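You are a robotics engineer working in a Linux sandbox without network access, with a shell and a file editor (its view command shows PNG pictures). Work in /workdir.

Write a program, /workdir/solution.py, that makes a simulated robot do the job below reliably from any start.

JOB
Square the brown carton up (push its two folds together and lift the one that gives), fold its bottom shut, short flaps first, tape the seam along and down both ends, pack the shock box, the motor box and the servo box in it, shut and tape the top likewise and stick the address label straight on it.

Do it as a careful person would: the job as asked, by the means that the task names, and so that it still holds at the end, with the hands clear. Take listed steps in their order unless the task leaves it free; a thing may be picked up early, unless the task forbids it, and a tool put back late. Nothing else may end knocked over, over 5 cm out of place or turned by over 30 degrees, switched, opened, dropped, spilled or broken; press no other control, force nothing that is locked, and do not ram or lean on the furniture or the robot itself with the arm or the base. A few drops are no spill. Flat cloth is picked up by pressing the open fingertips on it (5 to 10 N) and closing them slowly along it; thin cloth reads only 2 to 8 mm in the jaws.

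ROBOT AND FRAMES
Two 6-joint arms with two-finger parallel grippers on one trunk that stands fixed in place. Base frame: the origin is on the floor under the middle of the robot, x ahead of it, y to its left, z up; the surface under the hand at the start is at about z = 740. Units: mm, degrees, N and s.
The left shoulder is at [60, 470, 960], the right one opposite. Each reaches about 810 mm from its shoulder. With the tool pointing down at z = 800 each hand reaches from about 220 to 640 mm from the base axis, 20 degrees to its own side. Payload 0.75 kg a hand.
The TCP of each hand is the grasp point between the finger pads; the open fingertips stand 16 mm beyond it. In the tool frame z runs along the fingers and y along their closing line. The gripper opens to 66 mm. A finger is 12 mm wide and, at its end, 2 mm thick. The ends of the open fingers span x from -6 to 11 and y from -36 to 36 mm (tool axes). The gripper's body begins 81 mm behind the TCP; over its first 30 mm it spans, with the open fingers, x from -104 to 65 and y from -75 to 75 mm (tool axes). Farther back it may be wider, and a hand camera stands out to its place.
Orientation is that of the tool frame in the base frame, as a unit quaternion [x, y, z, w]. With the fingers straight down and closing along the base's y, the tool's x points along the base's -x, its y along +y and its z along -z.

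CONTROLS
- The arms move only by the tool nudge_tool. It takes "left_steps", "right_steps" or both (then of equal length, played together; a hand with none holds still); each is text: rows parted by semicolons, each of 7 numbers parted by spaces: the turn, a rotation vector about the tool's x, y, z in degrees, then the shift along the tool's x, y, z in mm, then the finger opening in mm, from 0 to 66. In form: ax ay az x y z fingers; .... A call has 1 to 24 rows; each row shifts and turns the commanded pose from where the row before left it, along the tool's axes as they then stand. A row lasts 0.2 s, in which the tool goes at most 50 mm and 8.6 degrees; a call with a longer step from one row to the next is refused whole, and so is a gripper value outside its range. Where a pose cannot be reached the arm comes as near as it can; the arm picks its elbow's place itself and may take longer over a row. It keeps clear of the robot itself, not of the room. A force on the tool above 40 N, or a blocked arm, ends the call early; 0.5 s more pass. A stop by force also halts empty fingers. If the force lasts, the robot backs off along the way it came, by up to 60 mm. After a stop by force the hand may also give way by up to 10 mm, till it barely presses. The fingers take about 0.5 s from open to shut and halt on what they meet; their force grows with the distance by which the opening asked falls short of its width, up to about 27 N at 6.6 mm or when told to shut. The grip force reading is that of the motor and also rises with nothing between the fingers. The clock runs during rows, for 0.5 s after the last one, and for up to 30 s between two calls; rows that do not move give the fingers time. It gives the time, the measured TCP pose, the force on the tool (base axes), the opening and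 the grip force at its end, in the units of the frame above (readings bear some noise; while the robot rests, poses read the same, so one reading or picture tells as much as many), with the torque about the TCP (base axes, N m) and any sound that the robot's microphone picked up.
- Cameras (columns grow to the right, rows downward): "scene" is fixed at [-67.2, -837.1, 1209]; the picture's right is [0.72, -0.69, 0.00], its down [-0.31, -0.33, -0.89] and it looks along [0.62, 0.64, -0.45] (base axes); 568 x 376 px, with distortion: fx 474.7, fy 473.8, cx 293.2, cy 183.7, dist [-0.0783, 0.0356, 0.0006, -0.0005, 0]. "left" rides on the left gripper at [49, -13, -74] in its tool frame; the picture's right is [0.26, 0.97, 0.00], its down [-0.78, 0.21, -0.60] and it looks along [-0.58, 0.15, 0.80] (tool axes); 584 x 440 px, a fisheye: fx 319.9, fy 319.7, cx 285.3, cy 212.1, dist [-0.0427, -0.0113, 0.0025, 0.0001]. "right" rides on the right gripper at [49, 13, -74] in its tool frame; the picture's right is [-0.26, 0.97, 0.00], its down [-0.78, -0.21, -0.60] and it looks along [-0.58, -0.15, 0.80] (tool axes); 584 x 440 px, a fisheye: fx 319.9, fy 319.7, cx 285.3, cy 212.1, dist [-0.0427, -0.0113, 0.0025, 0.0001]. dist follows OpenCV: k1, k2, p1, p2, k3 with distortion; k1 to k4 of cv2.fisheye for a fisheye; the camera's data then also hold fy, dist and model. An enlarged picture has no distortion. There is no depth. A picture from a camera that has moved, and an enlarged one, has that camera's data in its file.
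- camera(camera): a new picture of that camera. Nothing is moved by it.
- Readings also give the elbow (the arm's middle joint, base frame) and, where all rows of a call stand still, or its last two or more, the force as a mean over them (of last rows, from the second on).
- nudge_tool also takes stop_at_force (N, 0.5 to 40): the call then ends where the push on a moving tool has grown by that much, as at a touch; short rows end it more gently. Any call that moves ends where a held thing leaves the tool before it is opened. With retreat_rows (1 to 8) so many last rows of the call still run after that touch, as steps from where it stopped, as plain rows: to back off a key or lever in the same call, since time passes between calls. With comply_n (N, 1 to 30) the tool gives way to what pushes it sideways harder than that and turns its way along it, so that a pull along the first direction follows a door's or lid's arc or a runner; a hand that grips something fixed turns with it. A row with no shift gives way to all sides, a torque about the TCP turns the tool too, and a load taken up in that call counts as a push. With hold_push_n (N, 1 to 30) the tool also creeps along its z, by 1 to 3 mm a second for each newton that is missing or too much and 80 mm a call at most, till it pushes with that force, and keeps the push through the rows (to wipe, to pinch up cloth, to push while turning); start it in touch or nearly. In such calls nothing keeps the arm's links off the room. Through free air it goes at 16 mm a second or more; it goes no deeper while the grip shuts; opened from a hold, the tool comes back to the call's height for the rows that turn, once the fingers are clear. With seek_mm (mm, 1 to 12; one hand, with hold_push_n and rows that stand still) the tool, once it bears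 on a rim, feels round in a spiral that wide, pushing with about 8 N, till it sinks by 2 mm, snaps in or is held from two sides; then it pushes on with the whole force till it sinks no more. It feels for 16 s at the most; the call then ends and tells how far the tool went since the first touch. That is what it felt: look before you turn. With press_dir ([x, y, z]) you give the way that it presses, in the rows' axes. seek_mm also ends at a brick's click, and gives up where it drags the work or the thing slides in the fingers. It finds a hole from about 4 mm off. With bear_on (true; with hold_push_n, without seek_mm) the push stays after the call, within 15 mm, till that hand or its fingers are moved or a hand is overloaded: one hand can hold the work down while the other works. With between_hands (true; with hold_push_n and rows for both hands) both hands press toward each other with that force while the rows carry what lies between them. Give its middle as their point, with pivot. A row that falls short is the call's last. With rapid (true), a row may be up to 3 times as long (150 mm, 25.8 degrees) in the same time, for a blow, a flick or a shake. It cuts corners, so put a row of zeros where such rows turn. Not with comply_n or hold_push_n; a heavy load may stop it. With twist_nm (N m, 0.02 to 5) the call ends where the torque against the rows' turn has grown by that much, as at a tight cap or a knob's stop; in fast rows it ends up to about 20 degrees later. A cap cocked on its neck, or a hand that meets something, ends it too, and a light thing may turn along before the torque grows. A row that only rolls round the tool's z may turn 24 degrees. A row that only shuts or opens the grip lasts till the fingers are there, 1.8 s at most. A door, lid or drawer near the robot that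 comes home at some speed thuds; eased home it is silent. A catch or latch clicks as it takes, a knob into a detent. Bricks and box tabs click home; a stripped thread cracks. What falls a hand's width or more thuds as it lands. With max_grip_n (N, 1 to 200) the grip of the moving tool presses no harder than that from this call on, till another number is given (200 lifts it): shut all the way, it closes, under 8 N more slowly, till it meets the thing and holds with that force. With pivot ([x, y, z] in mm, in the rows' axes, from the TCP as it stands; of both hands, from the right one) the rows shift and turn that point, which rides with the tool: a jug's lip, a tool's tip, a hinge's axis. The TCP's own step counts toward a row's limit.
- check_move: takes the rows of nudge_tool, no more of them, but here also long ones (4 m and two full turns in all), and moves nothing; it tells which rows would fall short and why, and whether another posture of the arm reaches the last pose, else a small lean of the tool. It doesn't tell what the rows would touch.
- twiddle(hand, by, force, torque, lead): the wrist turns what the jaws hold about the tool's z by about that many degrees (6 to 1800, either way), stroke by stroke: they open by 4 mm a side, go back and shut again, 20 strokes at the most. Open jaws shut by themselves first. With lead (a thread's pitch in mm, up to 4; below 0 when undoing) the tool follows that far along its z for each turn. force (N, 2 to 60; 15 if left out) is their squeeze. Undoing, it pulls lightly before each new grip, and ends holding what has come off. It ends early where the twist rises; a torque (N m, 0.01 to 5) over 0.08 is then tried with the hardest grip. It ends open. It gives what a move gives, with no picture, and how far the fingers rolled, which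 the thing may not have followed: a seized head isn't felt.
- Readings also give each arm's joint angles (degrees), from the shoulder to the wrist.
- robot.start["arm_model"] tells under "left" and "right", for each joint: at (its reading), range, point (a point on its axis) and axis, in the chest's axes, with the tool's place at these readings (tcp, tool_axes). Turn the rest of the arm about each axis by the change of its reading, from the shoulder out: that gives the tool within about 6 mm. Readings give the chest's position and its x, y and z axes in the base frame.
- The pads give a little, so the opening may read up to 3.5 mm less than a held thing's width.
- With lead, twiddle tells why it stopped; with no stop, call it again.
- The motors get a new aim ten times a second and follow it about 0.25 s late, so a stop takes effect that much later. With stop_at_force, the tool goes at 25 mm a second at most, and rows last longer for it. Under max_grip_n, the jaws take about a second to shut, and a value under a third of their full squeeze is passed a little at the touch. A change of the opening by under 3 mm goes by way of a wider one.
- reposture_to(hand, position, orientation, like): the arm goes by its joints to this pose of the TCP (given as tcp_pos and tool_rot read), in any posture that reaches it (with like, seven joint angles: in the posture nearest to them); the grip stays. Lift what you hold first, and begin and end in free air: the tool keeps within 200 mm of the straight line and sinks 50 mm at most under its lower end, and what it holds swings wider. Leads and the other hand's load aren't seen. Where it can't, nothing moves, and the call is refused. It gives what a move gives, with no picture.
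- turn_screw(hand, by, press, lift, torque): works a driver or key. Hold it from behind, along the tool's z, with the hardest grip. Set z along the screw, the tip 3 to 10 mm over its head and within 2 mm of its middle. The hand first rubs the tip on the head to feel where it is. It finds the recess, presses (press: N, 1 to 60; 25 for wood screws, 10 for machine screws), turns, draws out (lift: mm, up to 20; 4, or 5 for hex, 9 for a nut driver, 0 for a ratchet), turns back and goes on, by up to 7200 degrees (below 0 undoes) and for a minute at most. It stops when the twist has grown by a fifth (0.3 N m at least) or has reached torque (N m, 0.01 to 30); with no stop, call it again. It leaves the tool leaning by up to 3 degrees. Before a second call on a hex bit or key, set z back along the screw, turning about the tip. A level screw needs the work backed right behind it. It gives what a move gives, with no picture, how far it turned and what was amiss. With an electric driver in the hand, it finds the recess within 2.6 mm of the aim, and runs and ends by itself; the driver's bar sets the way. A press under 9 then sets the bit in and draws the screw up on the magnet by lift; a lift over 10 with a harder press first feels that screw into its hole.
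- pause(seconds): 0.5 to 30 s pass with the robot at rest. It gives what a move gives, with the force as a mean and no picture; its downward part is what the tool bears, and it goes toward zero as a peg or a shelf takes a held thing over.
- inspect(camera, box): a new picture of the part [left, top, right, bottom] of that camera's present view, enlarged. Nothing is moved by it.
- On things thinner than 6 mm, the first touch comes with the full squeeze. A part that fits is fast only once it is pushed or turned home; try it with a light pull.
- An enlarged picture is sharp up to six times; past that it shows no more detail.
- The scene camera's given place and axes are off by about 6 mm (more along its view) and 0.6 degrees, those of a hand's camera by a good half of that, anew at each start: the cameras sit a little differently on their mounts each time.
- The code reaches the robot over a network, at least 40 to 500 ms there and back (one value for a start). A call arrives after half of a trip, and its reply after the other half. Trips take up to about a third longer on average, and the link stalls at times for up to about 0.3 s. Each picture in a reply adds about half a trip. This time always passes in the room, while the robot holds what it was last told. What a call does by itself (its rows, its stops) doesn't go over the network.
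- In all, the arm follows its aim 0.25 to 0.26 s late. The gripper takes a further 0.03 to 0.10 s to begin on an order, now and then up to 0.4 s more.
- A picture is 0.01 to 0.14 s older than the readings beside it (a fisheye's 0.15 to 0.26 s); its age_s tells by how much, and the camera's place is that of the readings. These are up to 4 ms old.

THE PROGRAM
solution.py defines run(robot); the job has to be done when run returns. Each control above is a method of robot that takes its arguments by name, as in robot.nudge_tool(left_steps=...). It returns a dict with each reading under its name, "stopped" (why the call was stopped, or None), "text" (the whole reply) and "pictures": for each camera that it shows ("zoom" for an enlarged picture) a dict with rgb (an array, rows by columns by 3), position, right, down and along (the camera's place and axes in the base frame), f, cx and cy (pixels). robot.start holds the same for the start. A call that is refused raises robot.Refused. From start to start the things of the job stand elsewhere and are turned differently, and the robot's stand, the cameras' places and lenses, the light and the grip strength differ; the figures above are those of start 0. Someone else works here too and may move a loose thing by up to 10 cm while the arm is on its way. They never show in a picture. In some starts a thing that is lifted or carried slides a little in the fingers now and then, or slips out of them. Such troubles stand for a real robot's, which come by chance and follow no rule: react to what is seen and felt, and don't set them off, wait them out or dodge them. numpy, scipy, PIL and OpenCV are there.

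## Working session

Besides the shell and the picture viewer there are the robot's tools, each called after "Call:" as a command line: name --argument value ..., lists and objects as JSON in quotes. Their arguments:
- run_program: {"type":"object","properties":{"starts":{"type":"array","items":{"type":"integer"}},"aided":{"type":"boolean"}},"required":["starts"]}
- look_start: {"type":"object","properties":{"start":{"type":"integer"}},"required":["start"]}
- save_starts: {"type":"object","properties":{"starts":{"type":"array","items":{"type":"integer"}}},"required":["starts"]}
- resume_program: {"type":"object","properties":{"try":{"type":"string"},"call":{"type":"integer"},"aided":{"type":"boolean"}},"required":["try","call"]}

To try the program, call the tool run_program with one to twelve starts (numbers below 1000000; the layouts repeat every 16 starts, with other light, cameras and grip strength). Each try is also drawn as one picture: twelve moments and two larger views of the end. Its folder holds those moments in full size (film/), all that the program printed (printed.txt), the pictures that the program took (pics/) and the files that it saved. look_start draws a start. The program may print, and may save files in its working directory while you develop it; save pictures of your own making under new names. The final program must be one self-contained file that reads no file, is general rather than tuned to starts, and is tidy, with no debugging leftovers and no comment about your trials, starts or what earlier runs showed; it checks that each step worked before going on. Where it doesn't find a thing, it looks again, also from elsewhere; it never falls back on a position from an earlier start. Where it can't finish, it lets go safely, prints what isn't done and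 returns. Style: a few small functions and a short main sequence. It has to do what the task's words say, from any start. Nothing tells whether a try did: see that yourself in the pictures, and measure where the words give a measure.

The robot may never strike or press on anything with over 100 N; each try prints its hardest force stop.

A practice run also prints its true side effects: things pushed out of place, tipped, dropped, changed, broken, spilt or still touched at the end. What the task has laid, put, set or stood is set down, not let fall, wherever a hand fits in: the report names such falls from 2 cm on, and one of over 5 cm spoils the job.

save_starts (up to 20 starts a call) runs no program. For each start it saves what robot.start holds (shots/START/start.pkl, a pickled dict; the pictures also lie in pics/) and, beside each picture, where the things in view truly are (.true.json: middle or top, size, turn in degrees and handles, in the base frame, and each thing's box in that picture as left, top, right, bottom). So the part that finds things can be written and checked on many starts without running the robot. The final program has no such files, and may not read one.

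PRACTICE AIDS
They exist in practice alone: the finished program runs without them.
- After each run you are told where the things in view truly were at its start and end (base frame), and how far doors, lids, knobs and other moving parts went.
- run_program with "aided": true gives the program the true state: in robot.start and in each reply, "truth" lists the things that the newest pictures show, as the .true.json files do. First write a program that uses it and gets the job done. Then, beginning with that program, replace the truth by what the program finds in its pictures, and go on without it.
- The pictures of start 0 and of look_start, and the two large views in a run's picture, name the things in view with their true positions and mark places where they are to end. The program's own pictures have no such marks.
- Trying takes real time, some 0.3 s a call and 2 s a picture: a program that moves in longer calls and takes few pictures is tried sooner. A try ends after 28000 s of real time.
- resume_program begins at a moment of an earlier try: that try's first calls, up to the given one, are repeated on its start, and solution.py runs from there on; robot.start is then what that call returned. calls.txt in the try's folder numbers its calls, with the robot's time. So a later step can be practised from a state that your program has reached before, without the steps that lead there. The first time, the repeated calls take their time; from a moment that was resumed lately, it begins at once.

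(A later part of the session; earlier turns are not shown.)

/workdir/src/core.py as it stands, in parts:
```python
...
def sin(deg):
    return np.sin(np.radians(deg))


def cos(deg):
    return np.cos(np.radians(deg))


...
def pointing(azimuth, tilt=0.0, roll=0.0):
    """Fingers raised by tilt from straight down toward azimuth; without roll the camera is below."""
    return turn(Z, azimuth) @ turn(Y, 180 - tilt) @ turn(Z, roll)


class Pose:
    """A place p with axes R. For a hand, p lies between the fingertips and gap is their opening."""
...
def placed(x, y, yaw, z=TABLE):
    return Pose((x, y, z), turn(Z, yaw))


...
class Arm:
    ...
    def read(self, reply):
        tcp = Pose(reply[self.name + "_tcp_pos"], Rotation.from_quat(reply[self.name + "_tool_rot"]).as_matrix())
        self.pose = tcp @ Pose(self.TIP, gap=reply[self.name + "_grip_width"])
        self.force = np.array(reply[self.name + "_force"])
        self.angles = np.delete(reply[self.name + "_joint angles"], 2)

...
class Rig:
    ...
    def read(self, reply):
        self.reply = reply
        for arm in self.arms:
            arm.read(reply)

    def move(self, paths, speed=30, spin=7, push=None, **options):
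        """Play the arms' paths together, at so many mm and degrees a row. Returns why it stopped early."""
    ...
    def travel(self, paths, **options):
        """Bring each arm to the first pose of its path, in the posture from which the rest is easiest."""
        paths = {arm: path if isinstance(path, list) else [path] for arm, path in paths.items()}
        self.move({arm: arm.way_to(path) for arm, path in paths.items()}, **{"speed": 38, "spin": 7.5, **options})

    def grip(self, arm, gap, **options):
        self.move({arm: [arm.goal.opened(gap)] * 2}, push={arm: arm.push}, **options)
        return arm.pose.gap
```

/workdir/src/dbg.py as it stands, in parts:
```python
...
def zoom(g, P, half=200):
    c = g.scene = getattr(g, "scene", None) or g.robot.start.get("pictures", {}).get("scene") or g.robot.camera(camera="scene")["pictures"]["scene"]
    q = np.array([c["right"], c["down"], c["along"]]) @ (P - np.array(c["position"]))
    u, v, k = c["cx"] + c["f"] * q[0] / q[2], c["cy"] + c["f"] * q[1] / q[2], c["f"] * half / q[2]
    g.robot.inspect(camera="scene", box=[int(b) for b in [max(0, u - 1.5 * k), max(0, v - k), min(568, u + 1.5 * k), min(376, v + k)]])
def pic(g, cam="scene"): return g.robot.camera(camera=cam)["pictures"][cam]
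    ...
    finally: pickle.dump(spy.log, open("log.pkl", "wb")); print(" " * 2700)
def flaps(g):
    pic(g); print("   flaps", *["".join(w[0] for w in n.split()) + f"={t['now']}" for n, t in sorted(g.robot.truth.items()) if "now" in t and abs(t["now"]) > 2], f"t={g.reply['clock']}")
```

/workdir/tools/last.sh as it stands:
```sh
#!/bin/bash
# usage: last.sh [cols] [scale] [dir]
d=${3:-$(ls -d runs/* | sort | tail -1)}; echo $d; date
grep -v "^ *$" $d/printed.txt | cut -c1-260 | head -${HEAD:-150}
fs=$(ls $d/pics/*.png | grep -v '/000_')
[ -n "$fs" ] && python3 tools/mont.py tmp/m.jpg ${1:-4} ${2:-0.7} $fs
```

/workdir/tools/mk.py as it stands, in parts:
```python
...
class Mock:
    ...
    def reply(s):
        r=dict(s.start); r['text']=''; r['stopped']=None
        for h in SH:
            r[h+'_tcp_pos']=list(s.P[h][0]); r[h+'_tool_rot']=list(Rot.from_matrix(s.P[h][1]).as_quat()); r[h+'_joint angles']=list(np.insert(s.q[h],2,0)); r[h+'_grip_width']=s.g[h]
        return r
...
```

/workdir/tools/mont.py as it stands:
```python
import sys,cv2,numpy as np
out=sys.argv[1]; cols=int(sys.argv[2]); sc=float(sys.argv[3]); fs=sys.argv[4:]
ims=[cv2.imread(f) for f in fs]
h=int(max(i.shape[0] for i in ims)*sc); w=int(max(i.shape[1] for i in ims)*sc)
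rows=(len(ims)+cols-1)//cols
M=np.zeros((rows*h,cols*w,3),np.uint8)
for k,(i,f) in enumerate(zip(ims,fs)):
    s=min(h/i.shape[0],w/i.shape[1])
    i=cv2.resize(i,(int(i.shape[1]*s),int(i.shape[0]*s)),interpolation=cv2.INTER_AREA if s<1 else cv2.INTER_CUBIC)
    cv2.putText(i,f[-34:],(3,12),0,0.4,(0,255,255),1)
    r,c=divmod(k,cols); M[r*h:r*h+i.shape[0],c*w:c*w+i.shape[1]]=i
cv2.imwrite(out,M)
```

```bash
cd /workdir && tools/last.sh 4 0.7
```

```text
runs/029_start6
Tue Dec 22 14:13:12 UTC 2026
40 main r [485 -227 945] e[-1.  5.6 6.9] r[0 -1 1] F[7 5 6] g2.2
41   T: label[585 154 815]y-96.0t0 carton[ 330 -203  866]y-77.0t90 bbf=-1 btf=0 bw=111 fbf=1 in[ 405 -185  911] lbf=0 lw=69 rbf=0 rtf=0 rw=69 motor[344 120 767]y-77.0t0 servo[319 233 762]y-77.0t0 shock[409 196 758]y-77.0t0 board[370 177 743]y-77.0t0
42 main l [429 -38 968] e[-1.1 1. -1.3] r[0 0 0] F[-3 3 1] g65.9
43 main l [444 -69 972] e[-0.4 1.8 -2.8] r[0 0 0] F[-3 5 2] g65.9
44   T: ltf=-1
46 main l [460 -128 971] e[1.5 3. -3.1] r[1 0 0] F[-6 8 1] g65.9
47   T: carton[ 333 -231  866]y-78.0t90 bw=102 fbf=0 in[ 408 -215  911] lbf=10 lw=78 rw=78
   flaps bw=101.7 lbf=10.2 lw=78.3 rw=78.3 t=82.2
49 main l [467 -155 965] e[2.5 2.5 4.8] r[0 0 0] F[-6 8 4] g65.9
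50   T: carton[ 336 -261  866]y-78.0t90 bw=91 ftf=1 lbf=29 lw=89 rw=89
   flaps bw=90.6 lbf=29.2 lw=89.4 rw=89.4 t=85.0
52 main l [470 -168 927] e[2.4 0.3 9.9] r[-1 1 1] F[0 3 5] g65.9
53   T: bbf=0 in[ 411 -245  911] lbf=74
54   T: lbf=75
   flaps bw=90.6 lbf=74.7 lw=89.4 rw=89.4 t=88.1
55 main l [458 -136 968] e[-1.6 0.2 -5.8] r[0 0 0] F[7 -7 -2] g65.9
56   T: lbf=38
   flaps bw=90.6 lbf=38.3 lw=89.4 rw=89.4 t=90.8
57 main l [466 -168 925] e[-1.2 -0.2 8. ] r[-1 0 0] F[-4 5 6] g65.9
59   T: bw=90 lbf=79 lw=90 rw=90
   flaps bw=90.5 lbf=79.1 lw=89.5 rw=89.5 t=93.2
60 main l [458 -136 966] e[-1.5 0.6 -6.8] r[0 0 0] F[7 -7 -2] g65.9
61   T: bw=91 lbf=46 lw=89 rw=89
   flaps bw=90.6 lbf=46.1 lw=89.4 rw=89.4 t=121.4
62 main l [463 -163 910] e[-2.3 -2.6 9.4] r[-1 1 1] F[-5 6 6] g65.9
63   T: carton[ 335 -261  866]y-78.0t90 bw=90 lbf=99 lw=90 rw=90
   flaps bw=90.5 lbf=98.8 lw=89.5 rw=89.5 t=124.2
65 main l [460 -135 967] e[0.6 0.7 -6.2] r[0 0 0] F[6 -8 -3] g65.9
66   T: lbf=54
   flaps bw=90.5 lbf=54.1 lw=89.5 rw=89.5 t=127.7
```

View /workdir/tmp/m.jpg

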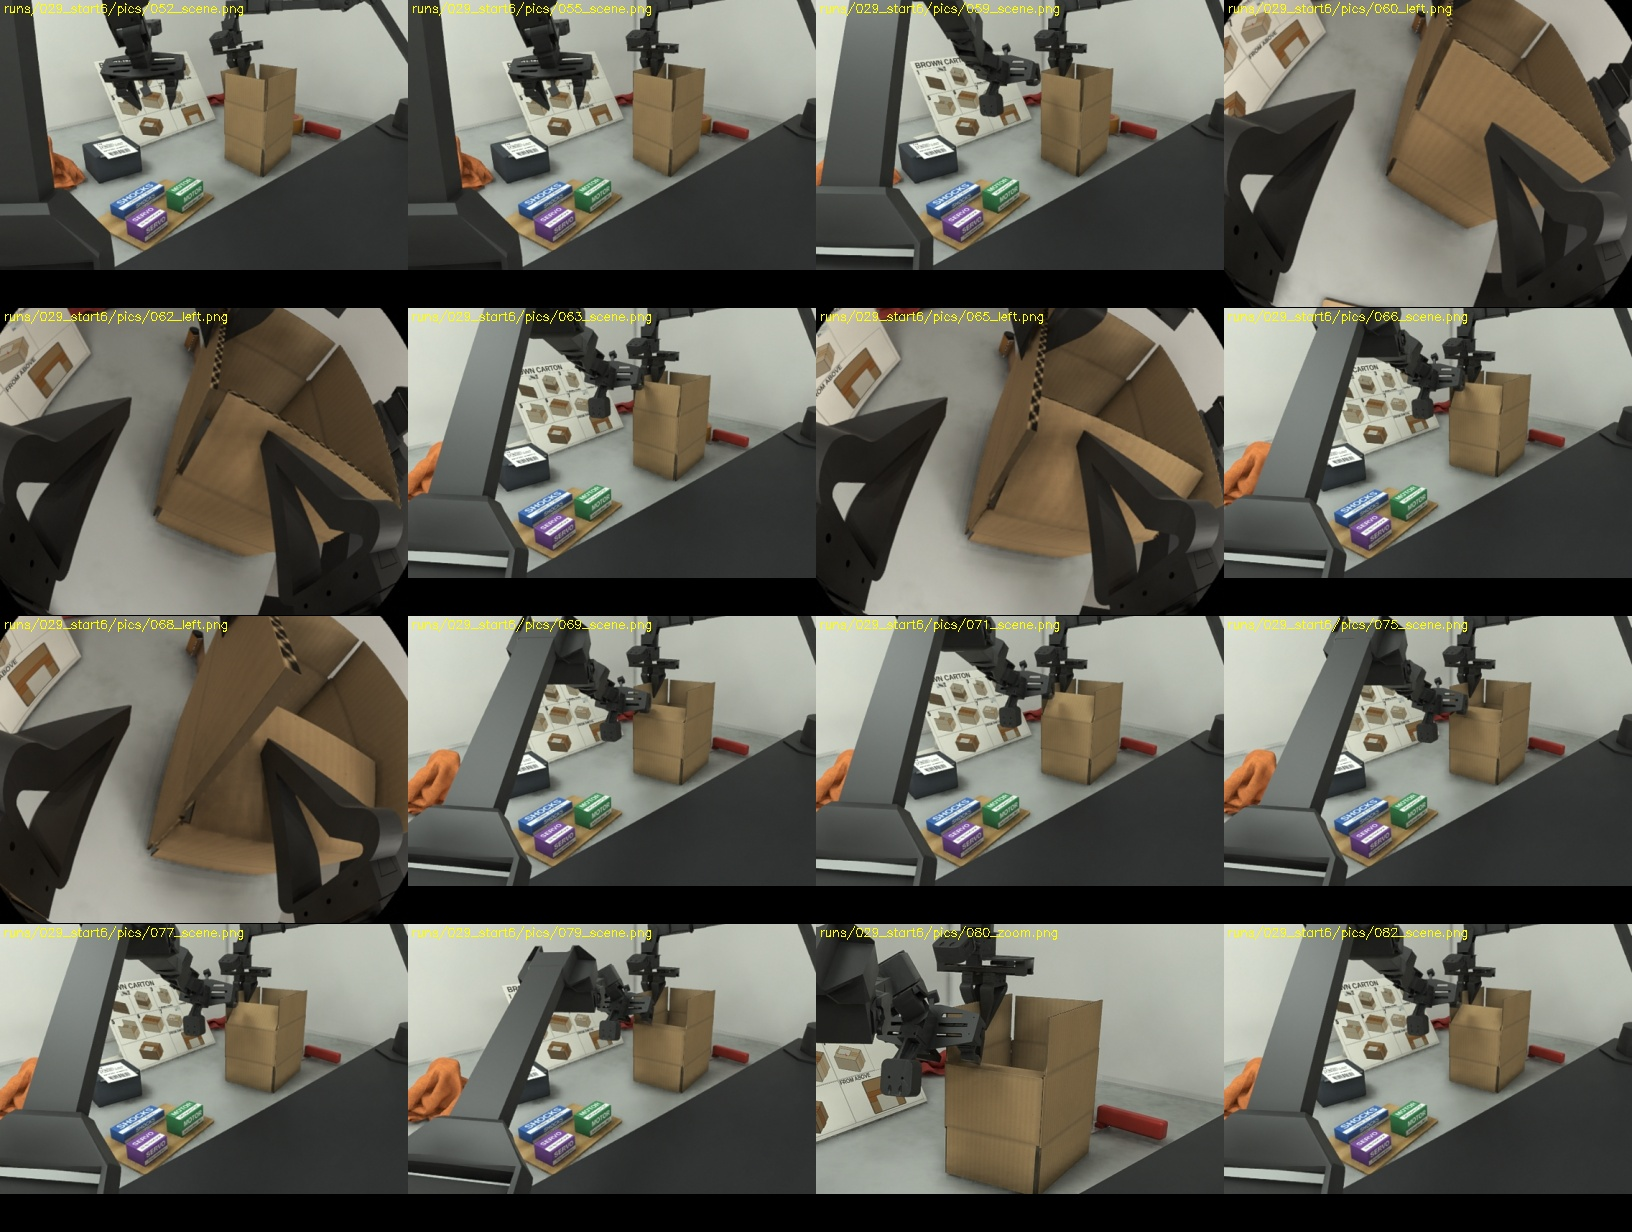

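```bash
cd /workdir && cat > src/e1.py <<'E'
def main(g):
    L,R=g.arms
    B=placed(411,-245,102,913)
    def finger(s,x,y,z,roll=0,gap=66,outer=False,t=65):
        # frame of the hand's own end: x inward from the end wall, y inward from the straddled long wall
        E=B@placed(0,0,90+90*s,0)
        return E@Pose((-104+x,73-y,z),pointing(0,t,180+roll))@Pose((0,(gap/2+1)*(1 if outer else -1),0),gap=gap)
    short=lambda s,phi,r: finger(s,r*sin(phi)-4*cos(phi),38,r*cos(phi)+6*sin(phi))
    g.move({L:[short(1,90,52)]*3},speed=4,push={L:-Z*9}); flaps(g)
    g.move({L:[finger(1,52,1+w/2,6,gap=w) for w in (50,35,20,10,0,0,0)]},speed=4,push={L:-Z*9}); pic(g,"left"); flaps(g)
    g.grip(R,24); g.move({R:R.goal+Z*75})
    g.travel({R:[finger(-1,-50,38,110),short(-1,90,50),finger(-1,52,38,6,50)]}); g.move({R:finger(-1,-40,38,62)}); pic(g,"right"); flaps(g)
    g.move({R:[short(-1,*a) for a in ((0,62),(15,62),(30,62),(45,60),(60,56),(75,53),(90,52))]},speed=8,push={R:-Z*7}); pic(g,"right"); flaps(g)
    g.move({R:[finger(-1,52,38,6,25),finger(-1,52,45,6,50)]},speed=8,push={R:-Z*7}); pic(g,"right"); flaps(g)
    g.move({R:[finger(-1,52,85,6,50)]},speed=8,push={R:-Z*7}); pic(g,"right"); flaps(g)
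    g.move({R:[finger(-1,52,105,6,30,60),finger(-1,52,54,10,0,50,True)]},speed=8,push={R:-Z*10}); pic(g,"right"); flaps(g); zoom(g,B.p)
    g.move({R:[finger(-1,52,54,10,-20,50,True),finger(-1,52,54,10,-20,0,True)]},speed=8,push={R:-Z*10}); flaps(g)
    g.move({R:[finger(-1,52,40,45,-20,0,True),finger(-1,52,10,70,-20,0,True)]},speed=8); flaps(g); g.robot.pause(seconds=5); flaps(g); zoom(g,B.p)
E
python3 tools/mk.py e1.py runs/029_start6:54 v
```

```text
call 56  l[ 51  61  40  54  31 117]
call 58  l[ 51  62  38  54  31 118]
call 61  r[ 29  26  71   0  81 -73]
call 62  r[ 29  27  56   0  96 -73]
call 63  r[ -4  13  86  35 102  10]
call 64  r[-21   9 106  52 105  51]
call 65  r[-19  14 111  51  98  45]
call 68  r[ -5  16 123  60  81  39]
call 71  r[ -3  14 119  61  83  95]
call 74  r[ -1  20 109  62  83  99]
call 77  r[ -3  25 105  61  83  48]
call 81  r[ -3  21 111  60  82  25]
call 83  r[ -5   7 118  60  88  31]
```

Call:
resume_program --try "runs/029_start6" --call 54 --aided true

```text
start 6: the program ran to its end; ended at 139 s after 33 calls; force stops 0; side effects: parcel back is still touched; parcel back bottom is still touched; parcel front bottom is still touched; parcel left bottom is still touched; picture: runs/030_start6/film.png
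truly, at the start (base frame, mm): brown carton middle [503.0, -113.0, 742.0], turned -97.0 degrees; shock box middle [409.0, 196.0, 758.0], turned -77.0 degrees; brown carton inside top [459.0, -108.0, 818.0], turned -97.0 degrees; motor box middle [344.0, 120.0, 767.0], turned -77.0 degrees; servo box middle [319.0, 233.0, 762.0], turned -77.0 degrees; address label middle [585.0, 154.0, 815.0], turned -96.0 degrees; spares board middle [370.0, 177.0, 743.0], turned -77.0 degrees; brown carton left bottom flap middle [423.0, -73.0, 748.0], turned to 0.0 degrees (shut 90.0, open 0.0); brown carton front bottom flap middle [415.0, -103.0, 742.0], turned to 0.0 degrees (shut 90.0, open 0.0); brown carton back bottom flap middle [398.0, -252.0, 751.0], turned to 0.0 degrees (shut 90.0, open 0.0); brown carton left wall middle [507.0, -83.0, 748.0], turned to 2.0 degrees (shut 90.0, open 0.0); label feeder middle [611.0, 151.0, 777.0], turned -96.0 degrees; brown carton right bottom flap middle [398.0, -282.0, 744.0], turned to -0.0 degrees (shut 90.0, open 0.0); brown carton back wall middle [486.0, -262.0, 751.0], turned to 178.0 degrees (shut 90.0, open 0.0); brown carton left top flap middle [591.0, -93.0, 748.0], turned to 0.0 degrees (shut 90.0, open 0.0); brown carton front top flap middle [592.0, -124.0, 742.0], turned to 0.0 degrees (shut 90.0, open 0.0)
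truly, at the end (base frame, mm): brown carton middle [356.0, -262.0, 874.0], turned -73.0 degrees; shock box middle [409.0, 196.0, 758.0], turned -77.0 degrees; brown carton inside top [431.0, -239.0, 915.0], turned -73.0 degrees; motor box middle [344.0, 120.0, 767.0], turned -77.0 degrees; servo box middle [319.0, 233.0, 762.0], turned -77.0 degrees; address label middle [585.0, 154.0, 815.0], turned -96.0 degrees; brown carton front bottom flap middle [350.0, -264.0, 962.0], turned to -17.2 degrees (shut 90.0, open 0.0); brown carton left bottom flap middle [411.0, -174.0, 913.0], turned to 95.9 degrees (shut 90.0, open 0.0); brown carton back bottom flap middle [512.0, -216.0, 955.0], turned to -6.1 degrees (shut 90.0, open 0.0); brown carton back wall middle [504.0, -219.0, 867.0], turned to 91.2 degrees (shut 90.0, open 0.0); brown carton left wall middle [398.0, -139.0, 870.0], turned to 88.8 degrees (shut 90.0, open 0.0); brown carton right bottom flap middle [457.0, -314.0, 943.0], turned to 48.6 degrees (shut 90.0, open 0.0); brown carton right wall middle [462.0, -343.0, 871.0], turned to 88.8 degrees (shut 90.0, open 0.0); brown carton back top flap middle [497.0, -222.0, 778.0], turned to 4.2 degrees (shut 90.0, open 0.0); brown carton left top flap middle [394.0, -140.0, 785.0], turned to -0.5 degrees (shut 90.0, open 0.0); brown carton front top flap middle [353.0, -264.0, 786.0], turned to 1.5 degrees (shut 90.0, open 0.0)
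truly, parts that move: brown carton left bottom flap turns from 90 (shut) to 0 (open) degrees: 0 at the start, 0 to 97.3 on the way, 95.9 at the end; brown carton front bottom flap turns from 90 (shut) to 0 (open) degrees: 0 at the start, -17.2 to 66.1 on the way, -17.2 at the end; brown carton back bottom flap turns from 90 (shut) to 0 (open) degrees: 0 at the start, -10.8 to 0 on the way, -6.1 at the end; brown carton left wall turns from 90 (shut) to 0 (open) degrees: 2 at the start, 2 to 92.1 on the way, 88.8 at the end; brown carton right bottom flap turns from 90 (shut) to 0 (open) degrees: -0 at the start, -0 to 88.6 on the way, 48.6 at the end; brown carton back wall turns from 90 (shut) to 0 (open) degrees: 178 at the start, 87.9 to 178 on the way, 91.2 at the end; brown carton left top flap turns from 90 (shut) to 0 (open) degrees: 0 at the start, -1.1 to 0 on the way, -0.5 at the end; brown carton front top flap turns from 90 (shut) to 0 (open) degrees: 0 at the start, 0 to 5.8 on the way, 1.5 at the end
```

```bash
cd /workdir && tools/last.sh 4 0.7 | grep -v "  T: [a-z][a-z][a-z]*="
```

```text
runs/030_start6
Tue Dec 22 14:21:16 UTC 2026
56 main l [467 -176 909] e[-0.9 3.3 -9.9] r[1 2 0] F[-4 6 9] g66.0
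57   T: label[585 154 815]y-96.0t0 carton[ 336 -261  866]y-78.0t90 bbf=0 btf=0 bw=91 fbf=0 ftf=1 in[ 411 -245  911] lbf=97 ltf=-1 lw=89 rbf=0 rw=89 motor[344 120 767]y-77.0t0 servo[319 233 762]y-77.0t0 shock[409 196 758]y-77.0t0
   flaps bw=90.6 lbf=97.3 lw=89.4 rw=89.4 t=92.2
58 main l [470 -177 911] e[-1.6 2.3 -7.8] r[1 0 -1] F[-6 7 9] g3.2
59   T: carton[ 335 -262  866]y-79.0t90 bbf=-1 btf=1 bw=88 in[ 410 -248  911] lw=92 rw=92
   flaps bw=87.9 lbf=97.0 lw=92.1 rw=92.1 t=94.9
61 main r [487 -233 945] e[0.6 -1.1 6.6] r[0 -1 0] F[-1 -1 0] g24.6
62 main r [485 -233 1014] e[-1.4 -0.9 0.7] r[0 0 0] F[-6 -4 -3] g24.6
63 main r [418 -372 1017] e[-0.1 0.5 -0.5] r[0 0 0] F[8 1 -1] g66.1
64 main r [374 -410 1023] e[-1.  0.3 -0.1] r[-1 0 0] F[5 -1 0] g66.1
65 main r [373 -399 975] e[-0.8 0.8 0.2] r[-1 0 0] F[1 -1 2] g66.1
66   T: carton[ 335 -262  867]y-79.0t90 bbf=-5 in[ 411 -248  911] rtf=0
   flaps bbf=-5.4 bw=87.9 lbf=97.0 lw=92.1 rw=92.1 t=108.7
68 main r [358 -311 921] e[3.5 -1.  1.9] r[0 -2 0] F[2 -2 13] g66.1
69   T: carton[ 333 -250  866]y-79.0t90 bbf=-6 bw=93 in[ 408 -236  911] lbf=96 lw=87 rbf=87 rw=87
   flaps bbf=-5.5 bw=92.6 lbf=95.8 lw=87.4 rbf=88.6 rw=87.4 t=114.3
71 main r [370 -296 942] e[-0.6 -0.8 -0.2] r[0 -5 2] F[-4 -1 6] g66.1
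   flaps bbf=-5.6 bw=92.6 fbf=11.1 lbf=95.8 lw=87.4 rbf=87.4 rw=87.4 t=117.7
74 main r [404 -285 942] e[-6.3 1.7 -0.5] r[0 -3 2] F[-11 -3 13] g65.4
75   T: carton[ 359 -244  866]y-76.0t91 btf=18 fbf=15 in[ 435 -225  909]
   flaps bbf=-5.6 btf=18.1 bw=92.6 fbf=14.9 lbf=95.8 lw=87.4 rbf=87.3 rw=87.4 t=120.7
77 main r [422 -282 930] e[-6.7 12.1 6.6] r[0 4 0] F[-9 5 22] g51.2
78   T: carton[ 366 -248  866]y-74.0t91 btf=19 bw=92 fbf=64 in[ 440 -226  909] ltf=0 lw=88 rw=88
   flaps bbf=-5.6 btf=18.5 bw=92.5 fbf=66.0 lbf=95.8 lw=87.5 rbf=87.1 rw=87.5 t=124.1
81 main r [408 -286 948] e[3.7 13. 24.5] r[1 3 -2] F[6 3 37] g37.0
82   T: carton[ 354 -253  866]y-74.0t90 btf=11 bw=93 fbf=48 in[ 428 -232  910] lw=87 rbf=84 rw=87
   flaps bbf=-6.0 btf=10.8 bw=92.6 fbf=47.6 lbf=95.8 lw=87.4 rbf=84.4 rw=87.4 t=127.7
83 main r [361 -309 978] e[-0.2 -0.2 -5. ] r[-1 2 -1] F[6 1 -6] g2.9
84   T: carton[ 357 -262  874]y-73.0t93 btf=5 bw=91 fbf=-17 ftf=2 in[ 432 -238  915] lw=89 rbf=49 rw=89
   flaps bbf=-6.1 btf=4.6 bw=91.2 fbf=-16.7 lbf=96.0 lw=88.8 rbf=48.7 rw=88.8 t=131.2
86   T: carton[ 356 -262  874]y-73.0t93 btf=4 in[ 432 -239  915]
   flaps bbf=-6.1 btf=4.3 bw=91.2 fbf=-17.2 lbf=95.9 lw=88.8 rbf=48.6 rw=88.8 t=131.2
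87   T: in[ 431 -239  915]
```

View /workdir/tmp/m.jpg

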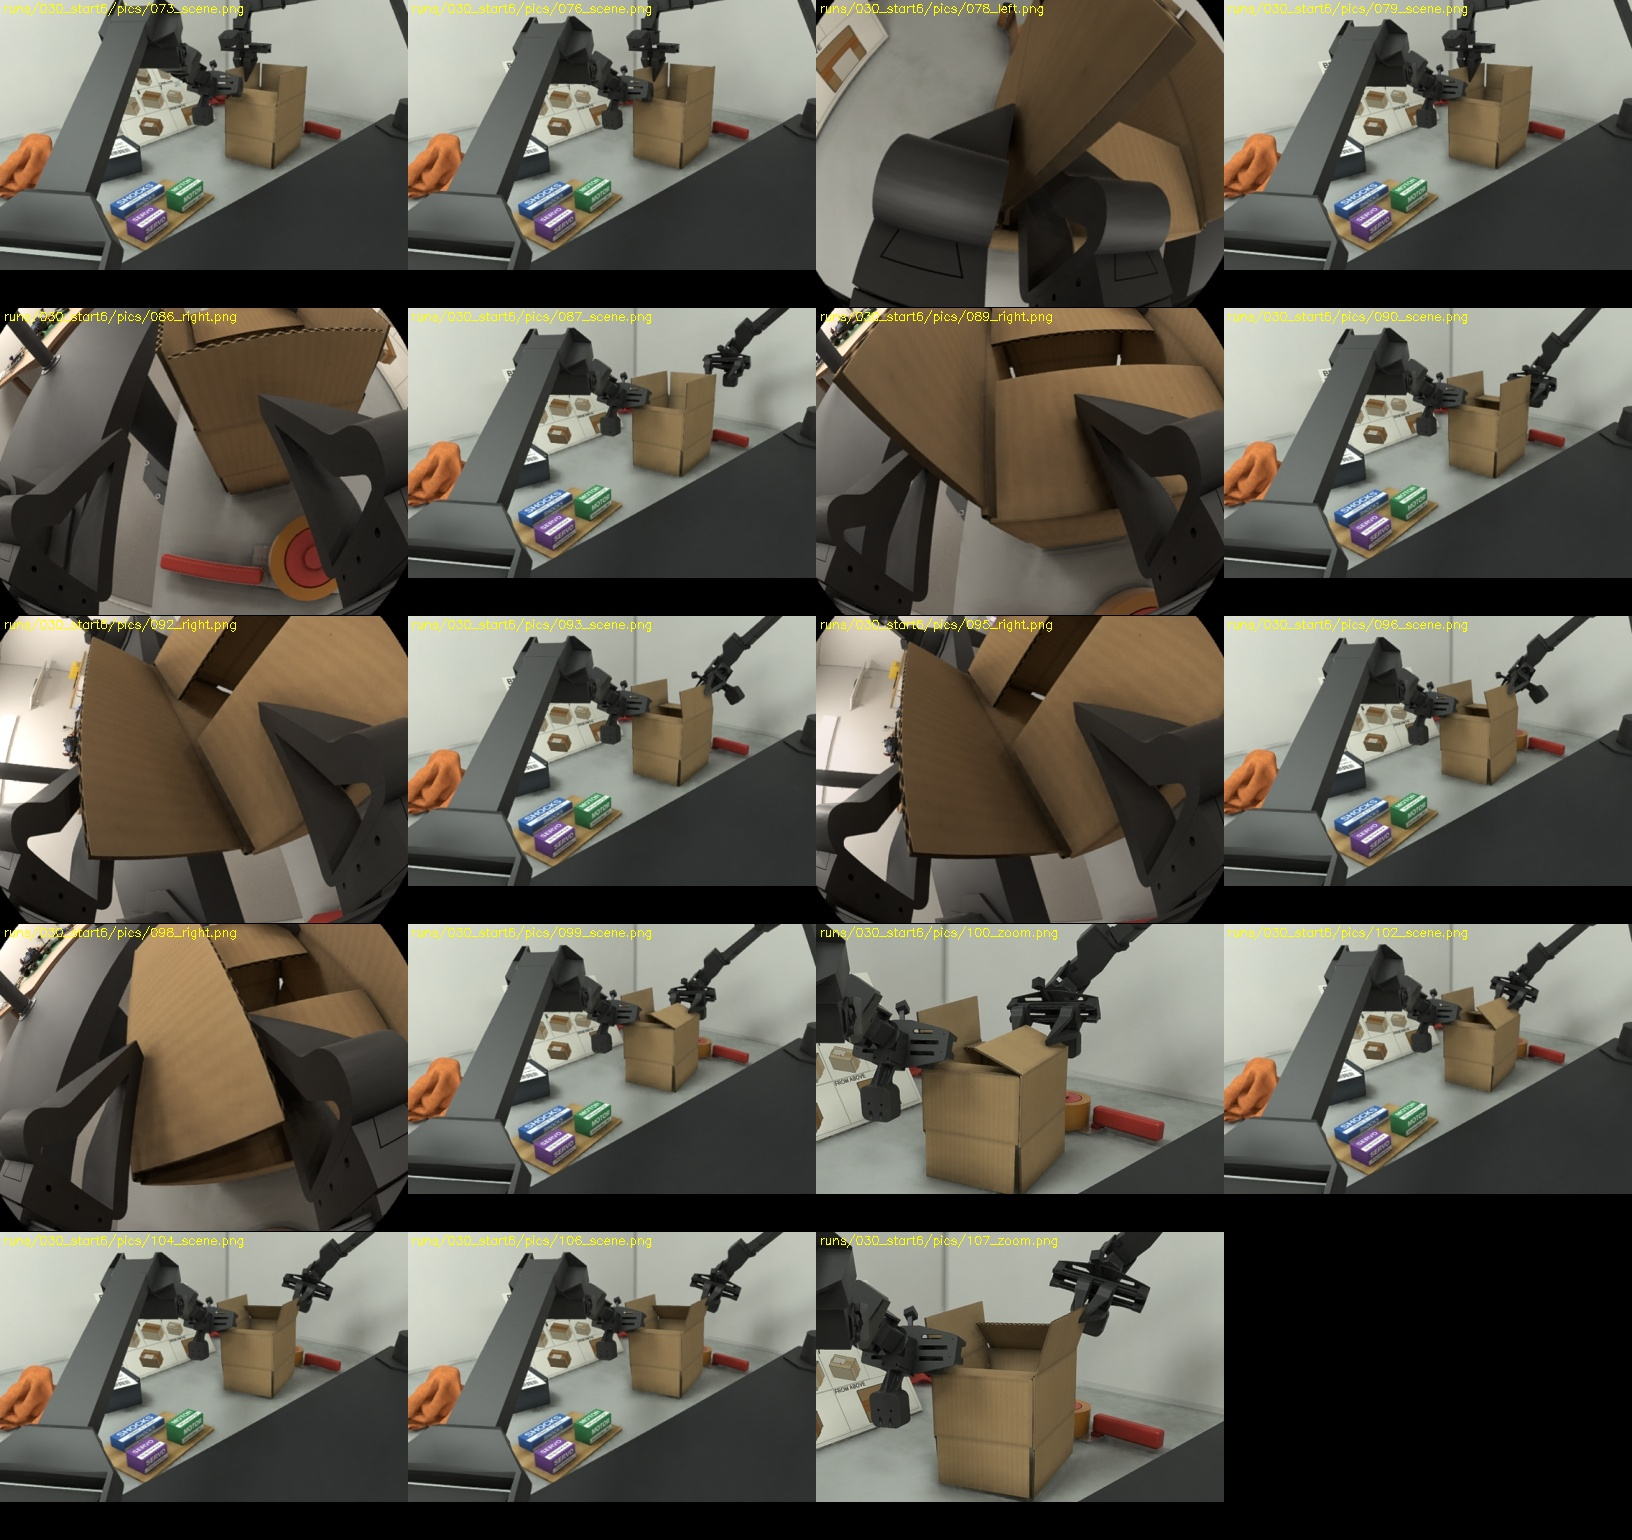

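```bash
cd /workdir && python3 - <<'E'
s=open('src/dbg.py').read()
s=s[:s.index('def flaps')]
open('src/dbg.py','w').write(s)
E
cat > src/e1.py <<'E'
def main(g):
    L,R=g.arms
    B=placed(411,-245,102,913)
    def finger(s,x,y,z,roll=0,gap=66,outer=False,t=65):
        # frame of the hand's own end: x inward from the end wall, y inward from the straddled long wall
        E=B@placed(0,0,90+90*s,0)
        return E@Pose((-104+x,73-y,z),pointing(0,t,180+roll))@Pose((0,(gap/2+1)*(1 if outer else -1),0),gap=gap)
    short=lambda s,phi,r,y=48: finger(s,r*sin(phi)-4*cos(phi),y,r*cos(phi)+6*sin(phi))
    g.grip(R,24); g.move({R:R.goal+Z*75})
    g.travel({R:[finger(-1,-50,48,110),short(-1,90,50),finger(-1,52,38,6,50)]}); g.move({R:finger(-1,-40,48,62)}); pic(g)
    g.move({R:[short(-1,*a) for a in ((0,62),(15,62),(30,62),(45,60),(60,56),(75,53),(90,52))]},speed=8,push={R:-Z*7}); pic(g,"right"); pic(g)
    g.move({R:[finger(-1,52,48,4,35),finger(-1,52,48,3,70)]},speed=8,push={R:-Z*7}); pic(g,"right")
    g.move({R:[finger(-1,52,48,3,75,w) for w in (58,50,42,34)]},speed=8,push={R:-Z*7}); pic(g,"right"); pic(g)
    g.move({R:[finger(-1,66,42,32,50,55,True),finger(-1,66,44,29,0,66,True,55)]},speed=8,push={R:-Z*7}); pic(g,"right")
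    g.move({R:[finger(-1,66,50,16,-20,66,True,40),finger(-1,66,52,8,-30,66,True,30)]},speed=8,push={R:-Z*10}); pic(g,"right"); pic(g)
    g.move({R:[finger(-1,66,52,8,-30,w,True,30) for w in (55,44,33,22,11,0)]},speed=8,push={R:-Z*12}); pic(g,"right")
    g.move({L:[finger(1,52,-28,50,0,66,True)]},speed=8); pic(g,"left")
    g.move({L:[finger(1,52,30,50,0,66,True)]},speed=8); pic(g,"left")
    g.move({L:[finger(1,52,65,36,0,66,True)]},speed=8); pic(g,"left")
    g.move({L:[finger(1,52,55,20,0,66,True,55),finger(1,52,42,8,0,66,True,50)]},speed=8,push={L:-Z*12}); pic(g,"left"); pic(g)
    g.move({L:[L.goal]*3},push={L:-Z*20})
    g.move({R:R.goal+Z*60},speed=15); pic(g,"right"); zoom(g,B.p)
E
python3 tools/mk.py e1.py runs/030_start6:57 v
```

```text
call 59  r[ 29  26  71   0  81 -73]
call 60  r[ 29  27  56   0  96 -73]
call 61  r[ -3  14  85  35 102  10]
call 62  r[-20  10 104  53 104  52]
call 63  r[-18  15 109  52  98  46]
call 65  r[ -5  17 121  60  81  40]
call 68  r[ -2  15 116  62  83 117]
call 70  r[ -3  18 114  61  82 121]
call 73  r[  2  17 105  54  78  57]
call 75  r[ 14  12 101  32  68  49]
call 78  r[ 12   8 109  32  66  45]
call 80  l[ 52  56  35  47  34 126]
call 82  l[ 57  48  51  53  24 121]
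call 84  l[ 60  45  58  58  19 115]
call 86  l[ 59  59  35  22  43 150]
call 89  l[ 59  60  36  21  44 150]
call 90  r[ 12   3 101  31  76  51]
```

Call:
resume_program --try "runs/030_start6" --call 57 --aided true

```text
start 6: the program ran to its end; ended at 145 s after 35 calls; force stops 0; side effects: parcel left bottom is still touched; parcel front bottom is still touched; parcel back bottom is still touched; picture: runs/031_start6/film.png
truly, at the start (base frame, mm): brown carton middle [503.0, -113.0, 742.0], turned -97.0 degrees; shock box middle [409.0, 196.0, 758.0], turned -77.0 degrees; brown carton inside top [459.0, -108.0, 818.0], turned -97.0 degrees; motor box middle [344.0, 120.0, 767.0], turned -77.0 degrees; servo box middle [319.0, 233.0, 762.0], turned -77.0 degrees; address label middle [585.0, 154.0, 815.0], turned -96.0 degrees; spares board middle [370.0, 177.0, 743.0], turned -77.0 degrees; brown carton left bottom flap middle [423.0, -73.0, 748.0], turned to 0.0 degrees (shut 90.0, open 0.0); brown carton front bottom flap middle [415.0, -103.0, 742.0], turned to 0.0 degrees (shut 90.0, open 0.0); brown carton back bottom flap middle [398.0, -252.0, 751.0], turned to 0.0 degrees (shut 90.0, open 0.0); brown carton left wall middle [507.0, -83.0, 748.0], turned to 2.0 degrees (shut 90.0, open 0.0); label feeder middle [611.0, 151.0, 777.0], turned -96.0 degrees; brown carton right bottom flap middle [398.0, -282.0, 744.0], turned to -0.0 degrees (shut 90.0, open 0.0); brown carton back wall middle [486.0, -262.0, 751.0], turned to 178.0 degrees (shut 90.0, open 0.0); brown carton left top flap middle [591.0, -93.0, 748.0], turned to 0.0 degrees (shut 90.0, open 0.0); brown carton front top flap middle [592.0, -124.0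, 742.0], turned to 0.0 degrees (shut 90.0, open 0.0)
truly, at the end (base frame, mm): brown carton middle [373.0, -291.0, 906.0], turned -49.0 degrees; shock box middle [409.0, 196.0, 758.0], turned -77.0 degrees; brown carton inside top [437.0, -234.0, 929.0], turned -49.0 degrees; motor box middle [344.0, 120.0, 767.0], turned -77.0 degrees; servo box middle [319.0, 233.0, 762.0], turned -77.0 degrees; address label middle [585.0, 154.0, 815.0], turned -96.0 degrees; brown carton front bottom flap middle [377.0, -283.0, 992.0], turned to -21.4 degrees (shut 90.0, open 0.0); brown carton left bottom flap middle [388.0, -184.0, 912.0], turned to 116.9 degrees (shut 90.0, open 0.0); brown carton back bottom flap middle [503.0, -182.0, 954.0], turned to 2.7 degrees (shut 90.0, open 0.0); brown carton left wall middle [362.0, -163.0, 882.0], turned to 88.3 degrees (shut 90.0, open 0.0); brown carton back wall middle [490.0, -198.0, 867.0], turned to 91.7 degrees (shut 90.0, open 0.0); brown carton right bottom flap middle [490.0, -287.0, 951.0], turned to 63.6 degrees (shut 90.0, open 0.0); brown carton right wall middle [501.0, -325.0, 891.0], turned to 88.3 degrees (shut 90.0, open 0.0); brown carton left top flap middle [349.0, -180.0, 800.0], turned to 1.4 degrees (shut 90.0, open 0.0); brown carton back top flap middle [475.0, -215.0, 781.0], turned to -0.7 degrees (shut 90.0, open 0.0); brown carton front top flap middle [356.0, -310.0, 821.0], turned to -5.4 degrees (shut 90.0, open 0.0)
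truly, parts that move: brown carton left bottom flap turns from 90 (shut) to 0 (open) degrees: 0 at the start, 0 to 116.9 on the way, 116.9 at the end; brown carton front bottom flap turns from 90 (shut) to 0 (open) degrees: 0 at the start, -21.4 to 55.2 on the way, -21.4 at the end; brown carton back bottom flap turns from 90 (shut) to 0 (open) degrees: 0 at the start, -11.4 to 4.2 on the way, 2.7 at the end; brown carton left wall turns from 90 (shut) to 0 (open) degrees: 2 at the start, 2 to 90.3 on the way, 88.3 at the end; brown carton right bottom flap turns from 90 (shut) to 0 (open) degrees: -0 at the start, -0 to 93.6 on the way, 63.6 at the end; brown carton back wall turns from 90 (shut) to 0 (open) degrees: 178 at the start, 89.7 to 178 on the way, 91.7 at the end; brown carton left top flap turns from 90 (shut) to 0 (open) degrees: 0 at the start, -1.1 to 1.5 on the way, 1.4 at the end; brown carton front top flap turns from 90 (shut) to 0 (open) degrees: 0 at the start, -16.4 to 1.4 on the way, -5.4 at the end
```

```bash
cd /workdir && tools/last.sh 4 0.6
```

```text
runs/031_start6
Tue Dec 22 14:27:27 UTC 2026
59 main r [488 -236 945] e[2.1 -4.1 6.9] r[0 -1 0] F[-4 -2 -2] g24.6
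60 main r [485 -234 1014] e[-0.8 -1.4 0.7] r[0 0 0] F[-8 -4 -2] g24.6
61 main r [423 -369 1016] e[-0.5 -0.6 -1.1] r[-1 0 0] F[7 0 0] g66.1
62 main r [385 -408 1023] e[-0.6 0.3 0.3] r[-1 0 0] F[5 -1 -1] g66.1
63 main r [383 -397 977] e[-0.7 0.7 1.8] r[-1 0 0] F[1 0 2] g66.1
64   T: label[585 154 815]y-96.0t0 carton[ 336 -261  866]y-78.0t90 bbf=-9 btf=0 bw=91 fbf=0 in[ 411 -245  911] lbf=97 ltf=-1 lw=89 rbf=0 rtf=0 rw=89 motor[344 120 767]y-77.0t0 servo[319 233 762]y-77.0t0 shock[409 196 758]y-77.0t0
65 main r [365 -309 916] e[0.5 -0.5 -2.6] r[-1 -1 0] F[2 0 6] g66.1
66   T: carton[ 336 -257  866]y-78.0t90 bw=93 in[ 411 -241  911] lw=87 rbf=94 rw=87
68 main r [385 -291 947] e[1.6 -0.9 1.9] r[0 -5 1] F[-4 -2 11] g65.3
69   T: carton[ 334 -257  866]y-78.0t90 btf=-1 fbf=31 in[ 409 -241  911] rbf=88
70 main r [389 -290 933] e[-2.5 5.3 1.6] r[0 0 1] F[-7 2 13] g33.2
71   T: carton[ 336 -257  866]y-78.0t90 btf=0 fbf=55 in[ 411 -240  911] rbf=89
72   T: carton[ 336 -256  866]y-78.0t90
73 main r [421 -284 933] e[-2.4 -3.2 -8.6] r[-1 1 0] F[0 -2 -2] g66.1
74   T: carton[ 372 -271  866]y-66.0t91 btf=14 bw=92 fbf=26 ftf=-8 in[ 443 -240  910] lbf=98 ltf=2 lw=88 rbf=79 rw=88
75 main r [421 -272 925] e[-3.5 -6.4 -4.3] r[-1 1 -1] F[-4 -4 5] g66.1
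76   T: carton[ 384 -268  866]y-64.0t91 btf=17 bw=93 fbf=23 ftf=-9 in[ 453 -234  909] lw=87 rbf=77 rw=87
77   T: btf=18 in[ 454 -234  909]
78 main r [398 -286 923] e[-1.3 0.4 1.6] r[-1 0 -1] F[3 2 10] g5.7
79   T: carton[ 388 -269  866]y-62.0t90 bbf=-11 btf=12 bw=91 fbf=-5 ftf=-6 in[ 457 -233  910] lbf=97 ltf=1 lw=89 rbf=75 rw=89
80 main l [473 -173 948] e[7.4  7. -15.2] r[1 1 1] F[4 -2 -5] g65.8
81   T: carton[ 390 -269  865]y-61.0t88 bbf=-8 btf=6 fbf=-6 ftf=-14 in[ 455 -232  913] lbf=60
82 main l [452 -168 954] e[42.7 24.5 -8.6] r[0 0 4] F[12 -5 -3] g65.8
83   T: carton[ 386 -270  865]y-56.0t87 bbf=2 bw=90 ftf=-16 in[ 447 -228  914] lbf=58 lw=90 rw=90
84 main l [442 -164 952] e[67.1 35.7 2.6] r[0 -1 6] F[12 0 -1] g65.8
85   T: carton[ 384 -271  864]y-53.0t87 bbf=4 fbf=-7 in[ 443 -226  912]
86 main l [447 -161 907] e[49.6 34. -14.4] r[2 1 4] F[0 12 10] g65.8
87   T: carton[ 382 -273  865]y-51.0t90 bbf=-4 bw=92 fbf=-10 ftf=-12 in[ 441 -225  910] lbf=102 lw=88 rbf=74 rw=88
89 main l [446 -160 904] e[49.  35.2 -16.6] r[3 1 4] F[8 3 18] g65.8
90 main r [393 -294 961] e[-6.4 -8. -19.9] r[-3 2 1] F[-2 -2 -19] g2.6
91   T: carton[ 373 -290  905]y-49.0t104 bbf=3 btf=-1 fbf=-21 ftf=-5 in[ 437 -234  929] lbf=117 rbf=64
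92   T: carton[ 373 -291  905]y-49.0t104
```

View /workdir/tmp/m.jpg

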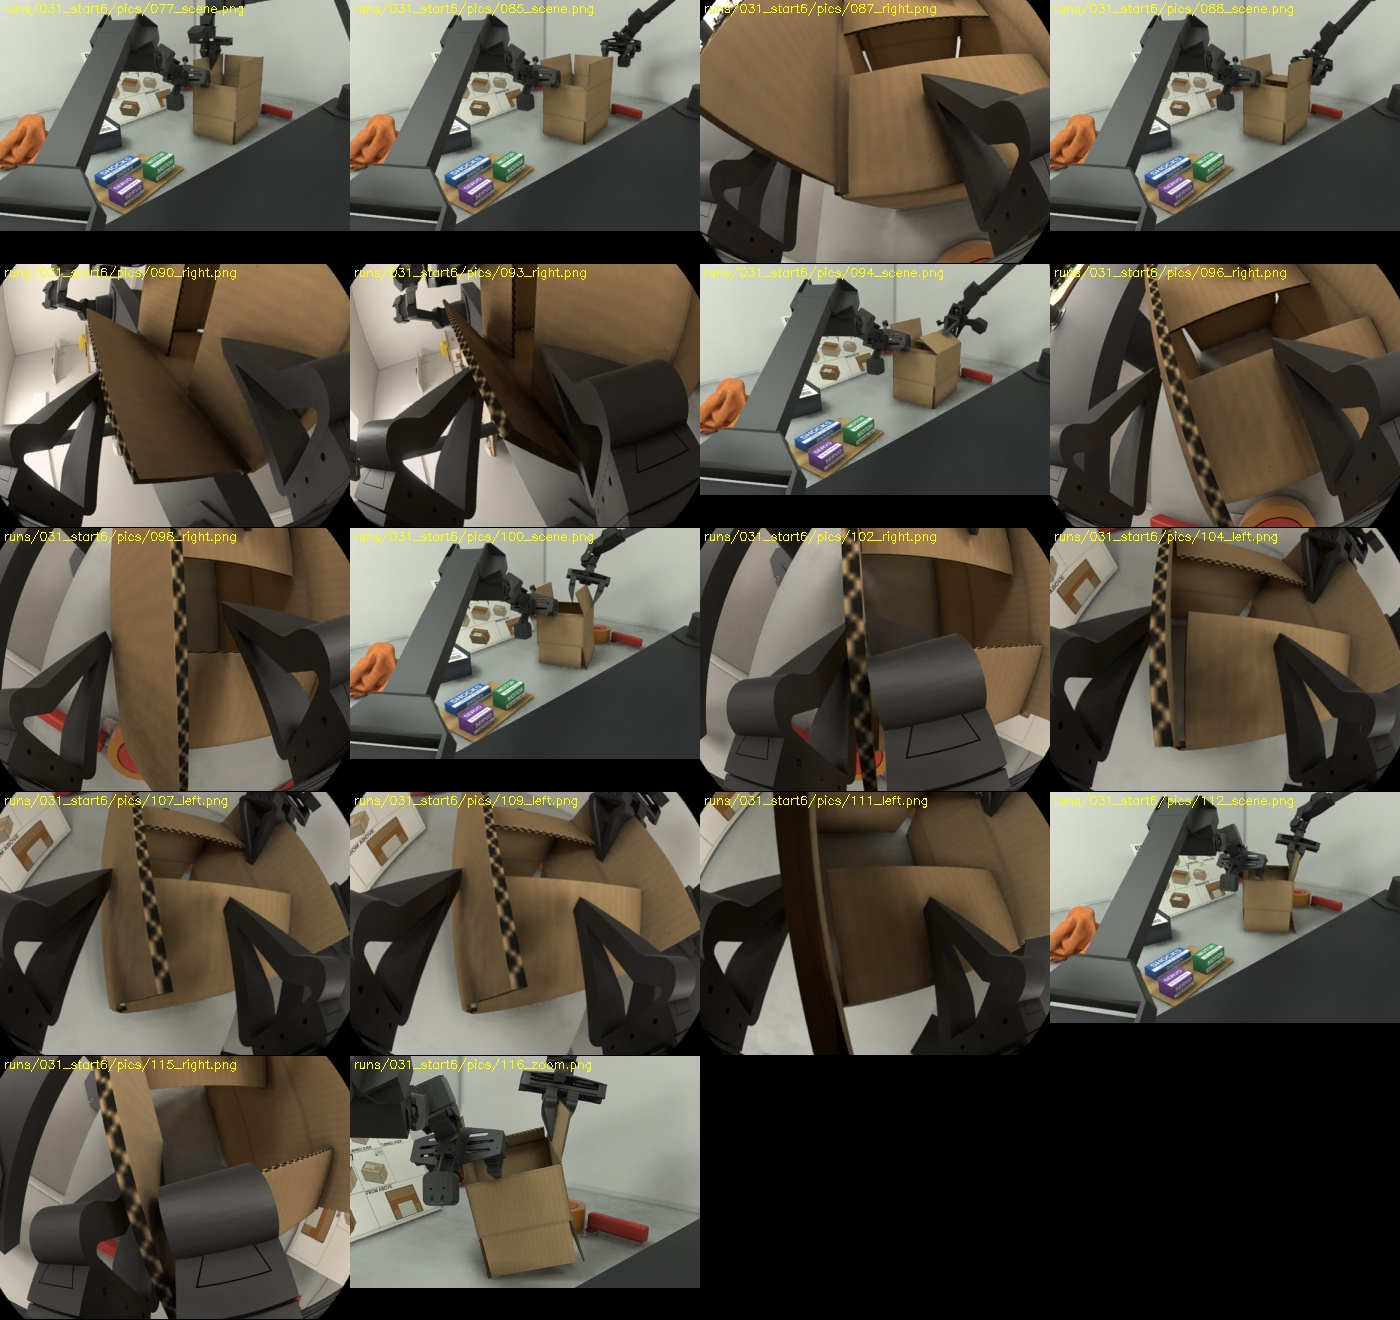

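```bash
cd /workdir && cp src/e1.py src/e1_031.py && cat > src/e1.py <<'E'
def main(g):
    L,R=g.arms
    B=placed(411,-245,102,910)
    def tip(phi,r,t): return B@Pose((-104+r*sin(phi)-4*cos(phi),0,r*cos(phi)+4*sin(phi)),pointing(0,t,90),0)
    def say(s): pic(g); T=g.robot.truth; print("   ",s,T["right bottom flap"]["now"],T["left bottom flap"]["now"],g.reply["clock"])
    g.grip(R,24); g.move({R:R.goal+Z*75})
    g.travel({R:[tip(-20,120,50),tip(90,50,40)]}); g.move({R:tip(-30,70,50)})
    down=[tip(0,62,50),tip(30,60,50),tip(60,56,50),tip(90,52,45),tip(110,50,38),tip(128,48,30)]
    up=[tip(100,50,40),tip(70,54,50),tip(35,58,50)]
    g.move({R:down},speed=8,push={R:-Z*6}); say("down"); zoom(g,B.p)
    g.move({R:up},speed=15); say("up")
    g.robot.quiet=True
    for wait in (0,0,0,1,1,2,4):
        g.move({R:down[2:]},speed=12,push={R:-Z*6})
        for k in range(wait): g.robot.pause(seconds=30)
        say("down")
        g.move({R:up},speed=15); say(f"up {wait}")
    g.robot.pause(seconds=30); say("later")
    g.move({R:down[2:]+[tip(140,45,20),tip(155,40,5)]},speed=8,push={R:-Z*6}); say("down"); zoom(g,B.p)
    g.move({R:[down[-1]]+up},speed=15); say("up")
    g.move({L:L.goal+Z*50},speed=10); say("left up")
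E
python3 tools/mk.py e1.py runs/030_start6:57
```

```text
clear
```

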